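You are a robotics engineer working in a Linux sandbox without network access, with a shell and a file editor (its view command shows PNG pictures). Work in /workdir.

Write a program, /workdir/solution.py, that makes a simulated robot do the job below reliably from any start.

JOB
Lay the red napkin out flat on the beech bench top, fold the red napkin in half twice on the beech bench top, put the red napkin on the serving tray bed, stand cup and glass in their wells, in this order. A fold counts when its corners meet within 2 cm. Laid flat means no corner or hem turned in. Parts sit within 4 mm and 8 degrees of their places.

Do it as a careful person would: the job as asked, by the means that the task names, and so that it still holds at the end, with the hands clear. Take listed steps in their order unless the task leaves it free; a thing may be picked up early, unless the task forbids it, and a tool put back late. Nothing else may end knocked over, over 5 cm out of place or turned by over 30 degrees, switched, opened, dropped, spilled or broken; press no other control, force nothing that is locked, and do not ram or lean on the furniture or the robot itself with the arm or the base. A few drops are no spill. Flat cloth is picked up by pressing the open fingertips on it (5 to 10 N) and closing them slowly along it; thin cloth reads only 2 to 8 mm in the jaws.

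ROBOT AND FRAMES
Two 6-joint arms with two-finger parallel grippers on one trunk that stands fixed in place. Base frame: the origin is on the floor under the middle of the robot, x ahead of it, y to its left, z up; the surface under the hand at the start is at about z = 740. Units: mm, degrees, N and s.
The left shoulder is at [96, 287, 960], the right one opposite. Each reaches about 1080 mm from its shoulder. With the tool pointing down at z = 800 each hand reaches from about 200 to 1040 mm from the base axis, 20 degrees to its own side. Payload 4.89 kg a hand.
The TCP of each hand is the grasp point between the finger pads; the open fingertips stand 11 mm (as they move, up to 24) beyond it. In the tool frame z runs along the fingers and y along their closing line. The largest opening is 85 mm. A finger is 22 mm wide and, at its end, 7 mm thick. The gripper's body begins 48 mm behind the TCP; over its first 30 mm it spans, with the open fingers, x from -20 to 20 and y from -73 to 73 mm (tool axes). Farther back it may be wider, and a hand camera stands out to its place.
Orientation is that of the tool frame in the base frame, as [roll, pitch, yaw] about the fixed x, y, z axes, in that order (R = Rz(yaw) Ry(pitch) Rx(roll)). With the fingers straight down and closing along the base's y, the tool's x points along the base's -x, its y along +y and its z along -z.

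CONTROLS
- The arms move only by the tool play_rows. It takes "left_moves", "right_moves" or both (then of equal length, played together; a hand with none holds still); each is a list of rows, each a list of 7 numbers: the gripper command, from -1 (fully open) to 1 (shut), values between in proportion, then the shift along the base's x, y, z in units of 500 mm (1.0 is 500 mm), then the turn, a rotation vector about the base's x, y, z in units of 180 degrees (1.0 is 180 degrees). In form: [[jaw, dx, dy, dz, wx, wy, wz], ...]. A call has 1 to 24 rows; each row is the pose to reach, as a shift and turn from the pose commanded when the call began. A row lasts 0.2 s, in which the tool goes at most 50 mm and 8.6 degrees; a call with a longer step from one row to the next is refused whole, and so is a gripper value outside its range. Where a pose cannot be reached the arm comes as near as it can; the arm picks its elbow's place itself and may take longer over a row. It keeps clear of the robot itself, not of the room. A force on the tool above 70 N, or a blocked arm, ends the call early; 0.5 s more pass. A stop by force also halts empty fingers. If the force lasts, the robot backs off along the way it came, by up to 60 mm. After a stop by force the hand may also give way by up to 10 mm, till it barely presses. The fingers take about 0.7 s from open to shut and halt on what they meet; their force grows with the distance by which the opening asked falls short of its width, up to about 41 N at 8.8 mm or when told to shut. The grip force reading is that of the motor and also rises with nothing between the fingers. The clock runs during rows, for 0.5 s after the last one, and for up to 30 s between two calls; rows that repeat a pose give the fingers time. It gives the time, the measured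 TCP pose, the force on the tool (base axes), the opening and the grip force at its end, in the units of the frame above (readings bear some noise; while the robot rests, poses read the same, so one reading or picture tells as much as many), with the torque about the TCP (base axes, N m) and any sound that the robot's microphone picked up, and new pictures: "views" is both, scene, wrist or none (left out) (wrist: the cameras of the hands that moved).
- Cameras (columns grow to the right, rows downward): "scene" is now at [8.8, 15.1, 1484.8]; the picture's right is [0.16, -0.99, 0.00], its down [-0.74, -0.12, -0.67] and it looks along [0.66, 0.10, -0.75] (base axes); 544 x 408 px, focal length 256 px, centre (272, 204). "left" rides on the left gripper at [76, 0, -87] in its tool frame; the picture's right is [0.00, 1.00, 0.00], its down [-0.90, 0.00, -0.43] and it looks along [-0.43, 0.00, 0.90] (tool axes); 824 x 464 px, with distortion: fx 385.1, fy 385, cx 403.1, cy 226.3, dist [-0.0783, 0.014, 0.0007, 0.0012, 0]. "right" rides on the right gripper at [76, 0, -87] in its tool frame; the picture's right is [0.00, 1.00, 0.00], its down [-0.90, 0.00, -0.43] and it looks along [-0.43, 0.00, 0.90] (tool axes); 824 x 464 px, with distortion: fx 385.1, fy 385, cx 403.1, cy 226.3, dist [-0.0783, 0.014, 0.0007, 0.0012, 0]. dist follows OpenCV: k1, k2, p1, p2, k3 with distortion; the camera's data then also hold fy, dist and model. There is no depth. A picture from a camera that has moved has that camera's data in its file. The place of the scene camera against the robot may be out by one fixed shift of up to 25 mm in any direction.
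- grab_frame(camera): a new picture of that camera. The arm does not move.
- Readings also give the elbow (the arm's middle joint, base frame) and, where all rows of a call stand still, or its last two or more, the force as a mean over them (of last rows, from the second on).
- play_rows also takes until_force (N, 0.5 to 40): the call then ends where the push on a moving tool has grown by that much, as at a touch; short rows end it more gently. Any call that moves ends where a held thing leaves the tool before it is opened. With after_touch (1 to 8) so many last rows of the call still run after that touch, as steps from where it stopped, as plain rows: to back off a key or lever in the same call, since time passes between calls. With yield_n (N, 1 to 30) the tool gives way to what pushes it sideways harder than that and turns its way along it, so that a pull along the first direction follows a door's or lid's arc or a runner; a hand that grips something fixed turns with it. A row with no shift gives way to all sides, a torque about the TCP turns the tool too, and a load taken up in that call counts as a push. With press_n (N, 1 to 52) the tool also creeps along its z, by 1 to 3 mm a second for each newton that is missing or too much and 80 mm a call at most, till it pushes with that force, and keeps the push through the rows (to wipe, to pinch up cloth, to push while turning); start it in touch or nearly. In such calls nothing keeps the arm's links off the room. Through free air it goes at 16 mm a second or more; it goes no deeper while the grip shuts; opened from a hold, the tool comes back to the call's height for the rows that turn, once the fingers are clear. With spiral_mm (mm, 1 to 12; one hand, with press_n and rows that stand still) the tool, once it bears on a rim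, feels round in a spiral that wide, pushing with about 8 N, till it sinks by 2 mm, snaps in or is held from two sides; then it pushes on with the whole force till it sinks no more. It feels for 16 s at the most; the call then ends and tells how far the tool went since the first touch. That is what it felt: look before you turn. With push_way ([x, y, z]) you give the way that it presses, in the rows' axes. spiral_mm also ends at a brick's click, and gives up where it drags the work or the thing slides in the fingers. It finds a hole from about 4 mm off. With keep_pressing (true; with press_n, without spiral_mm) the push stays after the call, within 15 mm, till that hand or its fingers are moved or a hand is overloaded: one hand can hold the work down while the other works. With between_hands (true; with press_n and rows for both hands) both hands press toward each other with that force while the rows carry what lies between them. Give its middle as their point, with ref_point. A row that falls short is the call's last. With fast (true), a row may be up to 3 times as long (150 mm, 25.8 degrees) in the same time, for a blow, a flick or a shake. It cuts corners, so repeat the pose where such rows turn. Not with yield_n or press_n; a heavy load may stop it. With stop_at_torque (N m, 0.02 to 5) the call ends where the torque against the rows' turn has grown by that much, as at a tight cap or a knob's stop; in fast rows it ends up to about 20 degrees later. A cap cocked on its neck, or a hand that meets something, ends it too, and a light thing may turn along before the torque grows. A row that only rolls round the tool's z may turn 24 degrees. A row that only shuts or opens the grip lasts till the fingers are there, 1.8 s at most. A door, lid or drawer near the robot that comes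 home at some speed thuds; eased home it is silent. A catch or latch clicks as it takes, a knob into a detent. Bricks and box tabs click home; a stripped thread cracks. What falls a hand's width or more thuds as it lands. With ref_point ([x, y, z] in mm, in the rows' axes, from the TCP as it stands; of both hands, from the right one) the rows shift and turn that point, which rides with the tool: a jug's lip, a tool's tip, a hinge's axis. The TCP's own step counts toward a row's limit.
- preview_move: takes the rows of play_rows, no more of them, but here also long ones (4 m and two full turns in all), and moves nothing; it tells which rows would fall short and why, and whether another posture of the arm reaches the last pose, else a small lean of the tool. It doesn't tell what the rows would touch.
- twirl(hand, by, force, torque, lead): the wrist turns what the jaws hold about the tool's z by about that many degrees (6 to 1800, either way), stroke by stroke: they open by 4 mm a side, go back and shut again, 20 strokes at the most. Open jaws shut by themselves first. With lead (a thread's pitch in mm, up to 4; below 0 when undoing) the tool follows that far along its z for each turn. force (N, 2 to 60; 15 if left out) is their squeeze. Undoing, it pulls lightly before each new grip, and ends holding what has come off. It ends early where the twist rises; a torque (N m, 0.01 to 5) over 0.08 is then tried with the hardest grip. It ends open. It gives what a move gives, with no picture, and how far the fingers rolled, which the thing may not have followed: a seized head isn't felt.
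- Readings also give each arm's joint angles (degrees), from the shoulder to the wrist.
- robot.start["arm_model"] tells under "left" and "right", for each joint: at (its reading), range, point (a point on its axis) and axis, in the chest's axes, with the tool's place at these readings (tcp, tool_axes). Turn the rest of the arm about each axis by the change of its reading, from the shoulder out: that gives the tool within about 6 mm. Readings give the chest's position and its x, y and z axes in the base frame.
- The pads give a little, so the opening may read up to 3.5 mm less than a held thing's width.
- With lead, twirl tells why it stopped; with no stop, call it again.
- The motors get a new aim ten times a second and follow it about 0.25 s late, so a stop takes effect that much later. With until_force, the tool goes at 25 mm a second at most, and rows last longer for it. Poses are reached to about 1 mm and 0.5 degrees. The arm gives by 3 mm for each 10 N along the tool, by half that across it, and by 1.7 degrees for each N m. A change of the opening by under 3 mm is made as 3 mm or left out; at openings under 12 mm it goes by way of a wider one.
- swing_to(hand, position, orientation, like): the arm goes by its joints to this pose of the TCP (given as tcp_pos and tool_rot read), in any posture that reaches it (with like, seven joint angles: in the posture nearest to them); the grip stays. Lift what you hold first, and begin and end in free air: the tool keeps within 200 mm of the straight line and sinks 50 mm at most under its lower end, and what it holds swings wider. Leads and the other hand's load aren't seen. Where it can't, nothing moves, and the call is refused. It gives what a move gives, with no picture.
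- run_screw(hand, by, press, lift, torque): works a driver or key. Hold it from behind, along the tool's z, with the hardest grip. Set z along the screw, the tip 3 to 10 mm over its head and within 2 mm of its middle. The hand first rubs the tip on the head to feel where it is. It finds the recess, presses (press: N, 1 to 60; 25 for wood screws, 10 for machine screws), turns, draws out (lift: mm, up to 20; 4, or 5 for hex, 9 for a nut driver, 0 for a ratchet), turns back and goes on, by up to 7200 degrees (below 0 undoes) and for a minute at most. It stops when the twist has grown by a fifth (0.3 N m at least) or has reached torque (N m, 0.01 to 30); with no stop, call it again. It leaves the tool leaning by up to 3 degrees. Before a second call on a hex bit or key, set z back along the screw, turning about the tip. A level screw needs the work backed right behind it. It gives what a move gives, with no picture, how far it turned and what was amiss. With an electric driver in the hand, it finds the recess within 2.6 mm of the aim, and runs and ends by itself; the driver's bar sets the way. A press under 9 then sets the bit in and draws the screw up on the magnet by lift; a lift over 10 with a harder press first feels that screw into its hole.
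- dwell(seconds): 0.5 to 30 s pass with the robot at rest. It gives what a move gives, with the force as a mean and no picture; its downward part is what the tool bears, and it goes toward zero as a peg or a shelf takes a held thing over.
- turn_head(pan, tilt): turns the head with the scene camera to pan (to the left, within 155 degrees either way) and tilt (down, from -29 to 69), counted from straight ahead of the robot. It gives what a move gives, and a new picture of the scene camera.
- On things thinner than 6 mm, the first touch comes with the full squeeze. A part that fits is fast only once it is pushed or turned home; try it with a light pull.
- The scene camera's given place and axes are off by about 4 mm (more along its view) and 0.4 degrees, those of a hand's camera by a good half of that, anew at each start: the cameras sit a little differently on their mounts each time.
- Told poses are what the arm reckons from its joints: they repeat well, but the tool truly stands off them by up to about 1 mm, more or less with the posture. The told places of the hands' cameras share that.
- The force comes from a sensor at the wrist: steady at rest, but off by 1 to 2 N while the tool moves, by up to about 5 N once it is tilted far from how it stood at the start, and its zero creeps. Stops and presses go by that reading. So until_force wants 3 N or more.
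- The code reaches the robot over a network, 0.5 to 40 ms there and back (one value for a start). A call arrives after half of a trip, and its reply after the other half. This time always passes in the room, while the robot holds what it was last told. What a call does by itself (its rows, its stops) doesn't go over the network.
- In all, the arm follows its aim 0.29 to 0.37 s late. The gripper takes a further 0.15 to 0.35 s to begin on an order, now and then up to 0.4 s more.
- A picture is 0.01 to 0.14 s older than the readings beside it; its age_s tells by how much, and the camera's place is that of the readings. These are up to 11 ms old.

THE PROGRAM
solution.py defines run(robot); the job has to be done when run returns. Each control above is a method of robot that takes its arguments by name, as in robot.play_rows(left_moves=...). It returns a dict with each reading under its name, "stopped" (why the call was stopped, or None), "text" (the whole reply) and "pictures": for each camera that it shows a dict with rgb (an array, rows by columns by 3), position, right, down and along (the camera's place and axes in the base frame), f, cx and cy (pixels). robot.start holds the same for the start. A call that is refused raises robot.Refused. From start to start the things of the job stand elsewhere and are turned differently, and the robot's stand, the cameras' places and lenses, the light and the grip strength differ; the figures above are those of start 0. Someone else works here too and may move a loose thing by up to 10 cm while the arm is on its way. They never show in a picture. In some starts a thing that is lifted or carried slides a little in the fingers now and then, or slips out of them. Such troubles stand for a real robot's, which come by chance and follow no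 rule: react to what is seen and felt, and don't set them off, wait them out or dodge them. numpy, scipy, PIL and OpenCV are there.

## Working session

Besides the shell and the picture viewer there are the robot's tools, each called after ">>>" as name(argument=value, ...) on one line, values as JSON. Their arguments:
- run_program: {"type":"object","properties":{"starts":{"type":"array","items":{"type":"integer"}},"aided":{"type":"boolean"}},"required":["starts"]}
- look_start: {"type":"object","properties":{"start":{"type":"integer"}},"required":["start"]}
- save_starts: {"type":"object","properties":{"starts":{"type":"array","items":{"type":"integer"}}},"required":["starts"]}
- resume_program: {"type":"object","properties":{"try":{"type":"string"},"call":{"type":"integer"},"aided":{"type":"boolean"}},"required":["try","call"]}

Start 0 reads:
time_s: 0.0
left_tcp_pos: [653.4, 440.3, 1040.0]
left_tool_rot: [180.0, 0.0, 180.0]
left_force: [0.0, 0.0, 0.0]
left_moment: [0.0, 0.0, 0.0]
left_finger_gap: 85.1
left_finger_force: 0.0
left_joint angles: [-15.0, 13.2, 0.0, 90.3, 103.5, 90.0, -15.0]
left_elbow: [156.2, 437.8, 1374.0]
right_tcp_pos: [551.3, -101.3, 1076.9]
right_tool_rot: [180.0, 0.0, 180.0]
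right_force: [0.0, 0.0, 0.0]
right_moment: [0.0, 0.0, 0.0]
right_finger_gap: 85.1
right_finger_force: 0.1
right_joint angles: [19.7, 11.2, 0.0, 87.4, 98.6, 90.0, 19.7]
right_elbow: [134.9, -385.8, 1377.0]
chest position: [0.2, -0.0, 960.1]
chest axes: [[1.0, 0.0, 0.0], [0.0, 1.0, 0.0], [0.0, 0.0, 1.0]]
head pan, tilt: [9.0, 48.3]
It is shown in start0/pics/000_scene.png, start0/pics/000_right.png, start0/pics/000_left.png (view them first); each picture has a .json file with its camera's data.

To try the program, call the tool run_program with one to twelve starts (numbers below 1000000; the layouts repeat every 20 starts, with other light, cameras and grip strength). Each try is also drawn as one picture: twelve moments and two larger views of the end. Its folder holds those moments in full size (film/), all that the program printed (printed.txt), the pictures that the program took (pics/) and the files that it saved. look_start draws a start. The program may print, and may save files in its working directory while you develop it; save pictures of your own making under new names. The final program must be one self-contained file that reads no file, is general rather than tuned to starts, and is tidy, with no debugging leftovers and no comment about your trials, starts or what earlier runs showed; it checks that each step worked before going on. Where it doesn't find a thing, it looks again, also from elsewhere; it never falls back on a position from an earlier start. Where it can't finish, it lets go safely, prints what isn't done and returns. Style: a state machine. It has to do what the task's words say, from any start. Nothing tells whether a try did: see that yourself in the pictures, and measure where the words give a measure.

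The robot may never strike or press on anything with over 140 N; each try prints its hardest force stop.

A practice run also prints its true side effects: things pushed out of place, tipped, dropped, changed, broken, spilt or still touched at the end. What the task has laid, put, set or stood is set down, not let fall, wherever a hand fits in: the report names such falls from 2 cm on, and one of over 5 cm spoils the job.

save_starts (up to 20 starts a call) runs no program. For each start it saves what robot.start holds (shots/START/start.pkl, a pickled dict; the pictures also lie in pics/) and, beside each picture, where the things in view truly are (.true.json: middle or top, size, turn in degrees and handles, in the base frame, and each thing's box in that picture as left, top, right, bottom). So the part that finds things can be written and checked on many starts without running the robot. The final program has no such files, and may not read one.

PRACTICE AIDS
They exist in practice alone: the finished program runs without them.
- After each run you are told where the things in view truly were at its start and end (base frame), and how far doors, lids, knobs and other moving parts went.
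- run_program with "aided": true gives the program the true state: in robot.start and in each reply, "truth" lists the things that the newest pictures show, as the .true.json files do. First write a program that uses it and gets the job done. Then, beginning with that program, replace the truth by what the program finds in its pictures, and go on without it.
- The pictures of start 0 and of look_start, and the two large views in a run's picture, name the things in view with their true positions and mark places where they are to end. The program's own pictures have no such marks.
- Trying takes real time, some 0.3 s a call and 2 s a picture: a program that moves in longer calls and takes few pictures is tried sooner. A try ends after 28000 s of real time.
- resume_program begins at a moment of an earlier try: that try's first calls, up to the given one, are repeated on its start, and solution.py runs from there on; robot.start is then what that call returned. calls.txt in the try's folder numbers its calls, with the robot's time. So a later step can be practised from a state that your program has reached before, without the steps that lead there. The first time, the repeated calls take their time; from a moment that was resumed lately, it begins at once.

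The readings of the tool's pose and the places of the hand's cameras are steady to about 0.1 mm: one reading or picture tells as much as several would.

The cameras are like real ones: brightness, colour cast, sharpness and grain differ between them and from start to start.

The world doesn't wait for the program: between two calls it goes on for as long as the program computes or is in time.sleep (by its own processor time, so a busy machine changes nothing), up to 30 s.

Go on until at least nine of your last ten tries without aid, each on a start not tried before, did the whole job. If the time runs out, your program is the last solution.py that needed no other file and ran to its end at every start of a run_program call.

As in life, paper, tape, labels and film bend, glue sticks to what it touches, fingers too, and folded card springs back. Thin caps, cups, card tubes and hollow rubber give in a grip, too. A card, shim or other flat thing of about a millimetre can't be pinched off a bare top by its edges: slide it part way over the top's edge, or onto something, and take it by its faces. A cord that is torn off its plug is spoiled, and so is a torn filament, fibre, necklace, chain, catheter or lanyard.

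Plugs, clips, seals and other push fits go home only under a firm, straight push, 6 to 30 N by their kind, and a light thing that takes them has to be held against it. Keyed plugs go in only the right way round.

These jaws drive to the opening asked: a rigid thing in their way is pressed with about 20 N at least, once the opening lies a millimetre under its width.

```bash
cd /workdir; ls -laR . | head -50; cat start0/pics/*.json; nproc; python3 -V; free -g
```

```text
.:
total 16
drwxr-xr-x  4 agent agent 4096 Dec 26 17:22 .
drwxr-xr-x 22 root  root  4096 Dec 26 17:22 ..
drwxr-xr-x  2 agent agent 4096 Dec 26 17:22 pics
drwxr-xr-x  3 agent agent 4096 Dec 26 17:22 start0

./pics:
total 8
drwxr-xr-x 2 agent agent 4096 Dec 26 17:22 .
drwxr-xr-x 4 agent agent 4096 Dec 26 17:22 ..

./start0:
total 12
drwxr-xr-x 3 agent agent 4096 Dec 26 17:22 .
drwxr-xr-x 4 agent agent 4096 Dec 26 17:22 ..
drwxr-xr-x 2 agent agent 4096 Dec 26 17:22 pics

./start0/pics:
total 1228
drwxr-xr-x 2 agent agent   4096 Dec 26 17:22 .
drwxr-xr-x 3 agent agent   4096 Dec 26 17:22 ..
-rw-r--r-- 1 agent agent    271 Jan  1  1970 000_left.json
-rw-r--r-- 1 agent agent 529707 Jan  1  1970 000_left.png
-rw-r--r-- 1 agent agent    270 Jan  1  1970 000_right.json
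-rw-r--r-- 1 agent agent 411268 Jan  1  1970 000_right.png
-rw-r--r-- 1 agent agent    191 Jan  1  1970 000_scene.json
-rw-r--r-- 1 agent agent 287625 Jan  1  1970 000_scene.png
{"position": [578.1, 440.6, 1127.0], "right": [-0.0018, 1.0, -0.0002], "down": [0.9029, 0.0017, 0.4299], "along": [0.4299, 0.0006, -0.9029], "f": 385.1, "cx": 403.1, "cy": 226.3, "fy": 385.0, "dist": [-0.0783, 0.014, 0.0007, 0.0012, 0], "model": "radial", "age_s": 0.044}{"position": [476.1, -101.0, 1164.6], "right": [-0.0023, 1.0, 0.0001], "down": [0.9027, 0.002, 0.4303], "along": [0.4303, 0.0011, -0.9027], "f": 385.1, "cx": 403.1, "cy": 226.3, "fy": 385.0, "dist": [-0.0783, 0.014, 0.0007, 0.0012, 0], "model": "radial", "age_s": 0.029}{"position": [8.8, 15.1, 1484.8], "right": [0.157, -0.9876, 0.0], "down": [-0.7373, -0.1172, -0.6653], "along": [0.657, 0.1044, -0.7466], "f": 255.8, "cx": 272.0, "cy": 204.0, "age_s": 0.044}2
Python 3.13.15
               total        used        free      shared  buff/cache   available
Mem:               3           0           3           0           0           3
Swap:              0           0           0
```

View /workdir/start0/pics/000_scene.png

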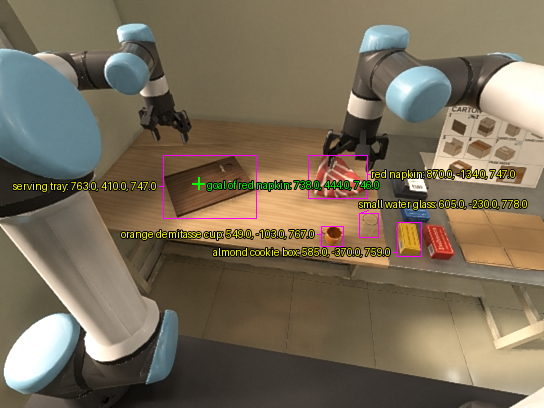

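View /workdir/start0/pics/000_right.png

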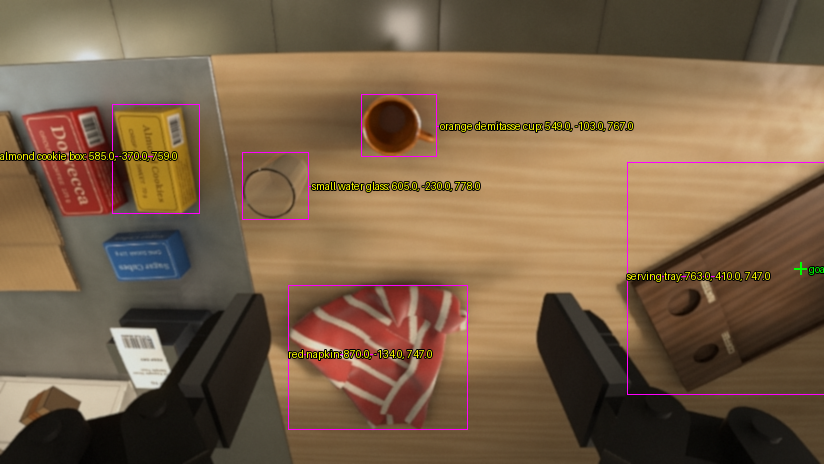

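View /workdir/start0/pics/000_left.png

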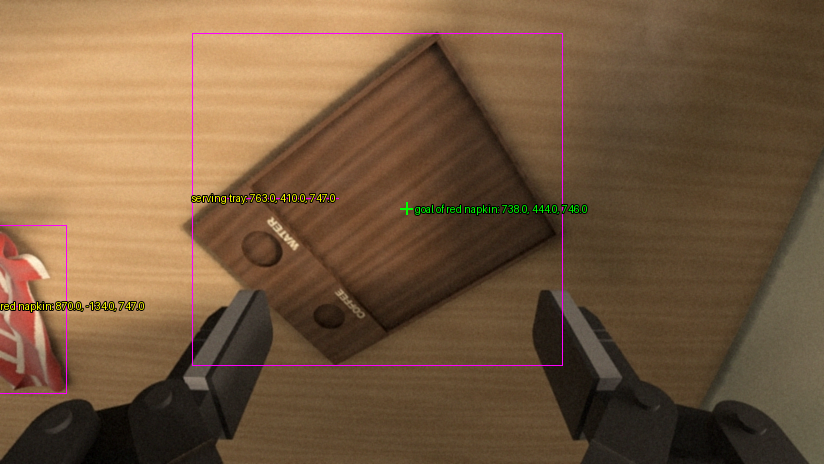

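>>> save_starts(starts=[0,1,2,3,4,5,6,7,8,9,10,11,12,13,14,15,16,17,18,19])

```text
shots/0: start.pkl, pics/000_scene.true.json, pics/000_right.true.json, pics/000_left.true.json
shots/1: start.pkl, pics/000_scene.true.json, pics/000_right.true.json, pics/000_left.true.json
shots/2: start.pkl, pics/000_scene.true.json, pics/000_right.true.json, pics/000_left.true.json
shots/3: start.pkl, pics/000_scene.true.json, pics/000_right.true.json, pics/000_left.true.json
shots/4: start.pkl, pics/000_scene.true.json, pics/000_right.true.json, pics/000_left.true.json
shots/5: start.pkl, pics/000_scene.true.json, pics/000_right.true.json, pics/000_left.true.json
shots/6: start.pkl, pics/000_scene.true.json, pics/000_right.true.json, pics/000_left.true.json
shots/7: start.pkl, pics/000_scene.true.json, pics/000_right.true.json, pics/000_left.true.json
shots/8: start.pkl, pics/000_scene.true.json, pics/000_right.true.json, pics/000_left.true.json
shots/9: start.pkl, pics/000_scene.true.json, pics/000_right.true.json, pics/000_left.true.json
shots/10: start.pkl, pics/000_scene.true.json, pics/000_right.true.json, pics/000_left.true.json
shots/11: start.pkl, pics/000_scene.true.json, pics/000_right.true.json, pics/000_left.true.json
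shots/12: start.pkl, pics/000_scene.true.json, pics/000_right.true.json, pics/000_left.true.json
shots/13: start.pkl, pics/000_scene.true.json, pics/000_right.true.json, pics/000_left.true.json
shots/14: start.pkl, pics/000_scene.true.json, pics/000_right.true.json, pics/000_left.true.json
shots/15: start.pkl, pics/000_scene.true.json, pics/000_right.true.json, pics/000_left.true.json
shots/16: start.pkl, pics/000_scene.true.json, pics/000_right.true.json, pics/000_left.true.json
shots/17: start.pkl, pics/000_scene.true.json, pics/000_right.true.json, pics/000_left.true.json
shots/18: start.pkl, pics/000_scene.true.json, pics/000_right.true.json, pics/000_left.true.json
shots/19: start.pkl, pics/000_scene.true.json, pics/000_right.true.json, pics/000_left.true.json
```

```bash
cd /workdir; ls -R shots/0; cat shots/0/pics/*.true.json; python3 -c "
import pickle
d=pickle.load(open('shots/0/start.pkl','rb'))
for k,v in d.items():
    if k=='pictures':
        for c,p in v.items(): print(c,{a:(b if a!='rgb' else b.shape) for a,b in p.items()})
    else: print(k,repr(v))
"; pip list 2>/dev/null
```

```text
shots/0:
pics
start.pkl

shots/0/pics:
000_left.json
000_left.png
000_left.true.json
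000_right.json
000_right.png
000_right.true.json
000_scene.json
000_scene.png
000_scene.true.json
{"time_s": 0.0, "things": [{"name": "red napkin", "centre": [870.0, -134.0, 747.0], "corners": [[765.0, -39.0, 754.0], [822.0, -251.0, 755.0], [1035.0, -146.0, 745.0], [1031.0, -73.0, 744.0]], "top_z": 779.0, "own_corners": [[835.0, -13.0, 741.0], [916.0, -180.0, 755.0], [885.0, -89.0, 754.0], [999.0, -137.0, 749.0]], "lies_open": 0.36, "box": [-28, 225, 66, 393]}, {"name": "beech bench top", "top": [880.0, 300.0, 740.0], "size": [1190.0, 790.0], "yaw": 90.0}, {"name": "serving tray bed", "top": [738.0, 444.0, 746.0], "size": [234.0, 230.0], "yaw": -144.0}, {"name": "serving tray", "centre": [763.0, 410.0, 747.0], "size": [250.0, 330.0, 14.0], "yaw": -144.0, "tilt": 0, "foot_top_z": [740.0, 754.0], "box": [192, 33, 562, 365]}, {"name": "orange demitasse cup", "centre": [549.0, -103.0, 767.0], "size": [76.0, 56.0, 55.0], "yaw": -110.0, "tilt": 0, "foot_top_z": [740.0, 795.0]}, {"name": "small water glass", "centre": [605.0, -230.0, 778.0], "size": [52.0, 52.0, 76.0], "yaw": -15.0, "tilt": 0, "foot_top_z": [740.0, 816.0]}, {"name": "almond cookie box", "centre": [585.0, -370.0, 759.0], "size": [110.0, 52.0, 38.0], "yaw": -3.0, "tilt": 0, "foot_top_z": [740.0, 778.0]}]}{"time_s": 0.0, "things": [{"name": "red napkin", "centre": [870.0, -134.0, 747.0], "corners": [[765.0, -39.0, 754.0], [822.0, -251.0, 755.0], [1035.0, -146.0, 745.0], [1031.0, -73.0, 744.0]], "top_z": 779.0, "own_corners": [[835.0, -13.0, 741.0], [916.0, -180.0, 755.0], [885.0, -89.0, 754.0], [999.0, -137.0, 749.0]], "lies_open": 0.36, "box": [288, 285, 467, 429]}, {"name": "beech bench top", "top": [880.0, 300.0, 740.0], "size": [1190.0, 790.0], "yaw": 90.0}, {"name": "serving tray bed", "top": [738.0, 444.0, 746.0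], "size": [234.0, 230.0], "yaw": -144.0}, {"name": "serving tray", "centre": [763.0, 410.0, 747.0], "size": [250.0, 330.0, 14.0], "yaw": -144.0, "tilt": 0, "foot_top_z": [740.0, 754.0], "box": [627, 162, 838, 394]}, {"name": "orange demitasse cup", "centre": [549.0, -103.0, 767.0], "size": [76.0, 56.0, 55.0], "yaw": -110.0, "tilt": 0, "foot_top_z": [740.0, 795.0], "box": [361, 94, 436, 156]}, {"name": "small water glass", "centre": [605.0, -230.0, 778.0], "size": [52.0, 52.0, 76.0], "yaw": -15.0, "tilt": 0, "foot_top_z": [740.0, 816.0], "box": [242, 152, 308, 219]}, {"name": "almond cookie box", "centre": [585.0, -370.0, 759.0], "size": [110.0, 52.0, 38.0], "yaw": -3.0, "tilt": 0, "foot_top_z": [740.0, 778.0], "box": [112, 104, 199, 213]}]}{"time_s": 0.0, "things": [{"name": "red napkin", "centre": [870.0, -134.0, 747.0], "corners": [[765.0, -39.0, 754.0], [822.0, -251.0, 755.0], [1035.0, -146.0, 745.0], [1031.0, -73.0, 744.0]], "top_z": 779.0, "own_corners": [[835.0, -13.0, 741.0], [916.0, -180.0, 755.0], [885.0, -89.0, 754.0], [999.0, -137.0, 749.0]], "lies_open": 0.36, "box": [308, 155, 367, 198]}, {"name": "beech bench top", "top": [880.0, 300.0, 740.0], "size": [1190.0, 790.0], "yaw": 90.0}, {"name": "serving tray bed", "top": [738.0, 444.0, 746.0], "size": [234.0, 230.0], "yaw": -144.0}, {"name": "serving tray", "centre": [763.0, 410.0, 747.0], "size": [250.0, 330.0, 14.0], "yaw": -144.0, "tilt": 0, "foot_top_z": [740.0, 754.0], "box": [163, 155, 256, 218]}, {"name": "orange demitasse cup", "centre": [549.0, -103.0, 767.0], "size": [76.0, 56.0, 55.0], "yaw": -110.0, "tilt": 0, "foot_top_z": [740.0, 795.0], "box": [321, 226, 343, 246]}, {"name": "small water glass", "centre": [605.0, -230.0, 778.0], "size": [52.0, 52.0, 76.0], "yaw": -15.0, "tilt": 0, "foot_top_z":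 [740.0, 816.0], "box": [359, 213, 378, 237]}, {"name": "almond cookie box", "centre": [585.0, -370.0, 759.0], "size": [110.0, 52.0, 38.0], "yaw": -3.0, "tilt": 0, "foot_top_z": [740.0, 778.0], "box": [397, 222, 421, 256]}]}stopped None
text 'time_s: 0.0\nleft_tcp_pos: [653.4, 440.3, 1040.0]\nleft_tool_rot: [180.0, 0.0, 180.0]\nleft_force: [0.0, 0.0, 0.0]\nleft_moment: [0.0, 0.0, 0.0]\nleft_finger_gap: 85.1\nleft_finger_force: 0.0\nleft_joint angles: [-15.0, 13.2, 0.0, 90.3, 103.5, 90.0, -15.0]\nleft_elbow: [156.2, 437.8, 1374.0]\nright_tcp_pos: [551.3, -101.3, 1076.9]\nright_tool_rot: [180.0, 0.0, 180.0]\nright_force: [0.0, 0.0, 0.0]\nright_moment: [0.0, 0.0, 0.0]\nright_finger_gap: 85.1\nright_finger_force: 0.1\nright_joint angles: [19.7, 11.2, 0.0, 87.4, 98.6, 90.0, 19.7]\nright_elbow: [134.9, -385.8, 1377.0]\nchest position: [0.2, -0.0, 960.1]\nchest axes: [[1.0, 0.0, 0.0], [0.0, 1.0, 0.0], [0.0, 0.0, 1.0]]\nhead pan, tilt: [9.0, 48.3]'
time_s 0.0
left_tcp_pos [653.4, 440.3, 1040.0]
left_tool_rot [180.0, 0.0, 180.0]
left_force [0.0, 0.0, 0.0]
left_moment [0.0, 0.0, 0.0]
left_finger_gap 85.1
left_finger_force 0.0
left_joint angles [-15.0, 13.2, 0.0, 90.3, 103.5, 90.0, -15.0]
left_elbow [156.2, 437.8, 1374.0]
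right_tcp_pos [551.3, -101.3, 1076.9]
right_tool_rot [180.0, 0.0, 180.0]
right_force [0.0, 0.0, 0.0]
right_moment [0.0, 0.0, 0.0]
right_finger_gap 85.1
right_finger_force 0.1
right_joint angles [19.7, 11.2, 0.0, 87.4, 98.6, 90.0, 19.7]
right_elbow [134.9, -385.8, 1377.0]
chest position [0.2, -0.0, 960.1]
chest axes [[1.0, 0.0, 0.0], [0.0, 1.0, 0.0], [0.0, 0.0, 1.0]]
head pan, tilt [9.0, 48.3]
scene {'position': array([   8.8,   15.1, 1484.8]), 'right': array([ 0.157 , -0.9876,  0.    ]), 'down': array([-0.7373, -0.1172, -0.6653]), 'along': array([ 0.657 ,  0.1044, -0.7466]), 'f': 255.8, 'cx': 272.0, 'cy': 204.0, 'age_s': 0.044, 'rgb': (408, 544, 3)}
right {'position': array([ 476.1, -101. , 1164.6]), 'right': array([-2.3e-03,  1.0e+00,  1.0e-04]), 'down': array([0.9027, 0.002 , 0.4303]), 'along': array([ 0.4303,  0.0011, -0.9027]), 'f': 385.1, 'cx': 403.1, 'cy': 226.3, 'fy': 385.0, 'dist': array([-0.0783,  0.014 ,  0.0007,  0.0012,  0.    ]), 'model': 'radial', 'age_s': 0.029, 'rgb': (464, 824, 3)}
left {'position': array([ 578.1,  440.6, 1127. ]), 'right': array([-1.8e-03,  1.0e+00, -2.0e-04]), 'down': array([0.9029, 0.0017, 0.4299]), 'along': array([ 4.299e-01,  6.000e-04, -9.029e-01]), 'f': 385.1, 'cx': 403.1, 'cy': 226.3, 'fy': 385.0, 'dist': array([-0.0783,  0.014 ,  0.0007,  0.0012,  0.    ]), 'model': 'radial', 'age_s': 0.044, 'rgb': (464, 824, 3)}
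arm_model {'left': {'at': [-15.02, 13.24, 0.0, 90.29, 103.54, 89.99, -15.01], 'range': [[-170.0, 170.0], [-95.0, 112.0], [0.0, 0.0], [2.0, 164.0], [-66.0, 273.0], [-170.0, 170.0], [-175.0, 175.0]], 'point': [[60.0, 420.0, 0.0], [95.8, 286.7, 0.0], [95.8, 286.7, 0.0], [155.8, 438.4, 413.7], [523.9, 537.2, 322.0], [556.8, 414.5, 322.0], [653.4, 440.4, 222.0]], 'axis': [[0.0, 0.0, -1.0], [-0.2591, 0.9659, 0.0], [0.0, 0.0, 0.0], [-0.2591, 0.9659, 0.0], [0.2591, -0.9659, 0.0], [0.9659, 0.2591, 0.0002], [-0.0002, 0.0001, 1.0]], 'slides': [False, False, False, False, False, False, False], 'tcp': [653.5, 440.4, 80.0], 'tool_axes': [[-1.0, 0.0, -0.0002], [0.0, 1.0, -0.0001], [0.0002, -0.0001, -1.0]]}, 'right': {'at': [19.74, 11.15, 0.0, 87.37, 98.56, 90.01, 19.72], 'range': [[-170.0, 170.0], [-95.0, 112.0], [0.0, 0.0], [2.0, 164.0], [-66.0, 273.0], [-170.0, 170.0], [-175.0, 175.0]], 'point': [[60.0, -420.0, 0.0], [13.4, -290.1, 0.0], [13.4, -290.1, 0.0], [135.0, -385.6, 417.0], [499.9, -254.7, 358.9], [457.0, -135.2, 358.9], [551.2, -101.4, 259.0]], 'axis': [[0.0, 0.0, 1.0], [-0.3378, 0.9412, 0.0], [0.0, 0.0, 0.0], [-0.3378, 0.9412, 0.0], [0.3378, -0.9412, 0.0], [-0.9412, -0.3378, -0.0007], [0.0007, 0.0001, -1.0]], 'slides': [False, False, False, False, False, False, False], 'tcp': [551.3, -101.4, 116.9], 'tool_axes': [[-1.0, -0.0004, -0.0007], [-0.0004, 1.0, 0.0001], [0.0007, 0.0001, -1.0]]}}
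```

```bash
cd /workdir; mkdir -p dev; cat > dev/mont.py <<'E'
import cv2, numpy as np, sys
def mont(files,out,cols,scale=1.0,labels=None):
    ims=[]
    for i,f in enumerate(files):
        im=cv2.imread(f) if isinstance(f,str) else f.copy()
        if scale!=1: im=cv2.resize(im,None,fx=scale,fy=scale,interpolation=cv2.INTER_AREA if scale<1 else cv2.INTER_CUBIC)
        if labels: cv2.putText(im,str(labels[i]),(5,18),0,0.6,(0,255,0),2)
        ims.append(im)
    h=max(i.shape[0] for i in ims); w=max(i.shape[1] for i in ims)
    rows=(len(ims)+cols-1)//cols
    M=np.zeros((rows*h,cols*w,3),np.uint8)
    for i,im in enumerate(ims):
        M[i//cols*h:i//cols*h+im.shape[0],i%cols*w:i%cols*w+im.shape[1]]=im
    cv2.imwrite(out,M)
E
cd dev; python3 -c "
from mont import *
for k in range(2):
    r=range(k*10,k*10+10)
    mont([f'../shots/{i}/pics/000_scene.png' for i in r],f'scene{k}.png',4,0.9,list(r))
"
```

```text
(no output)
```

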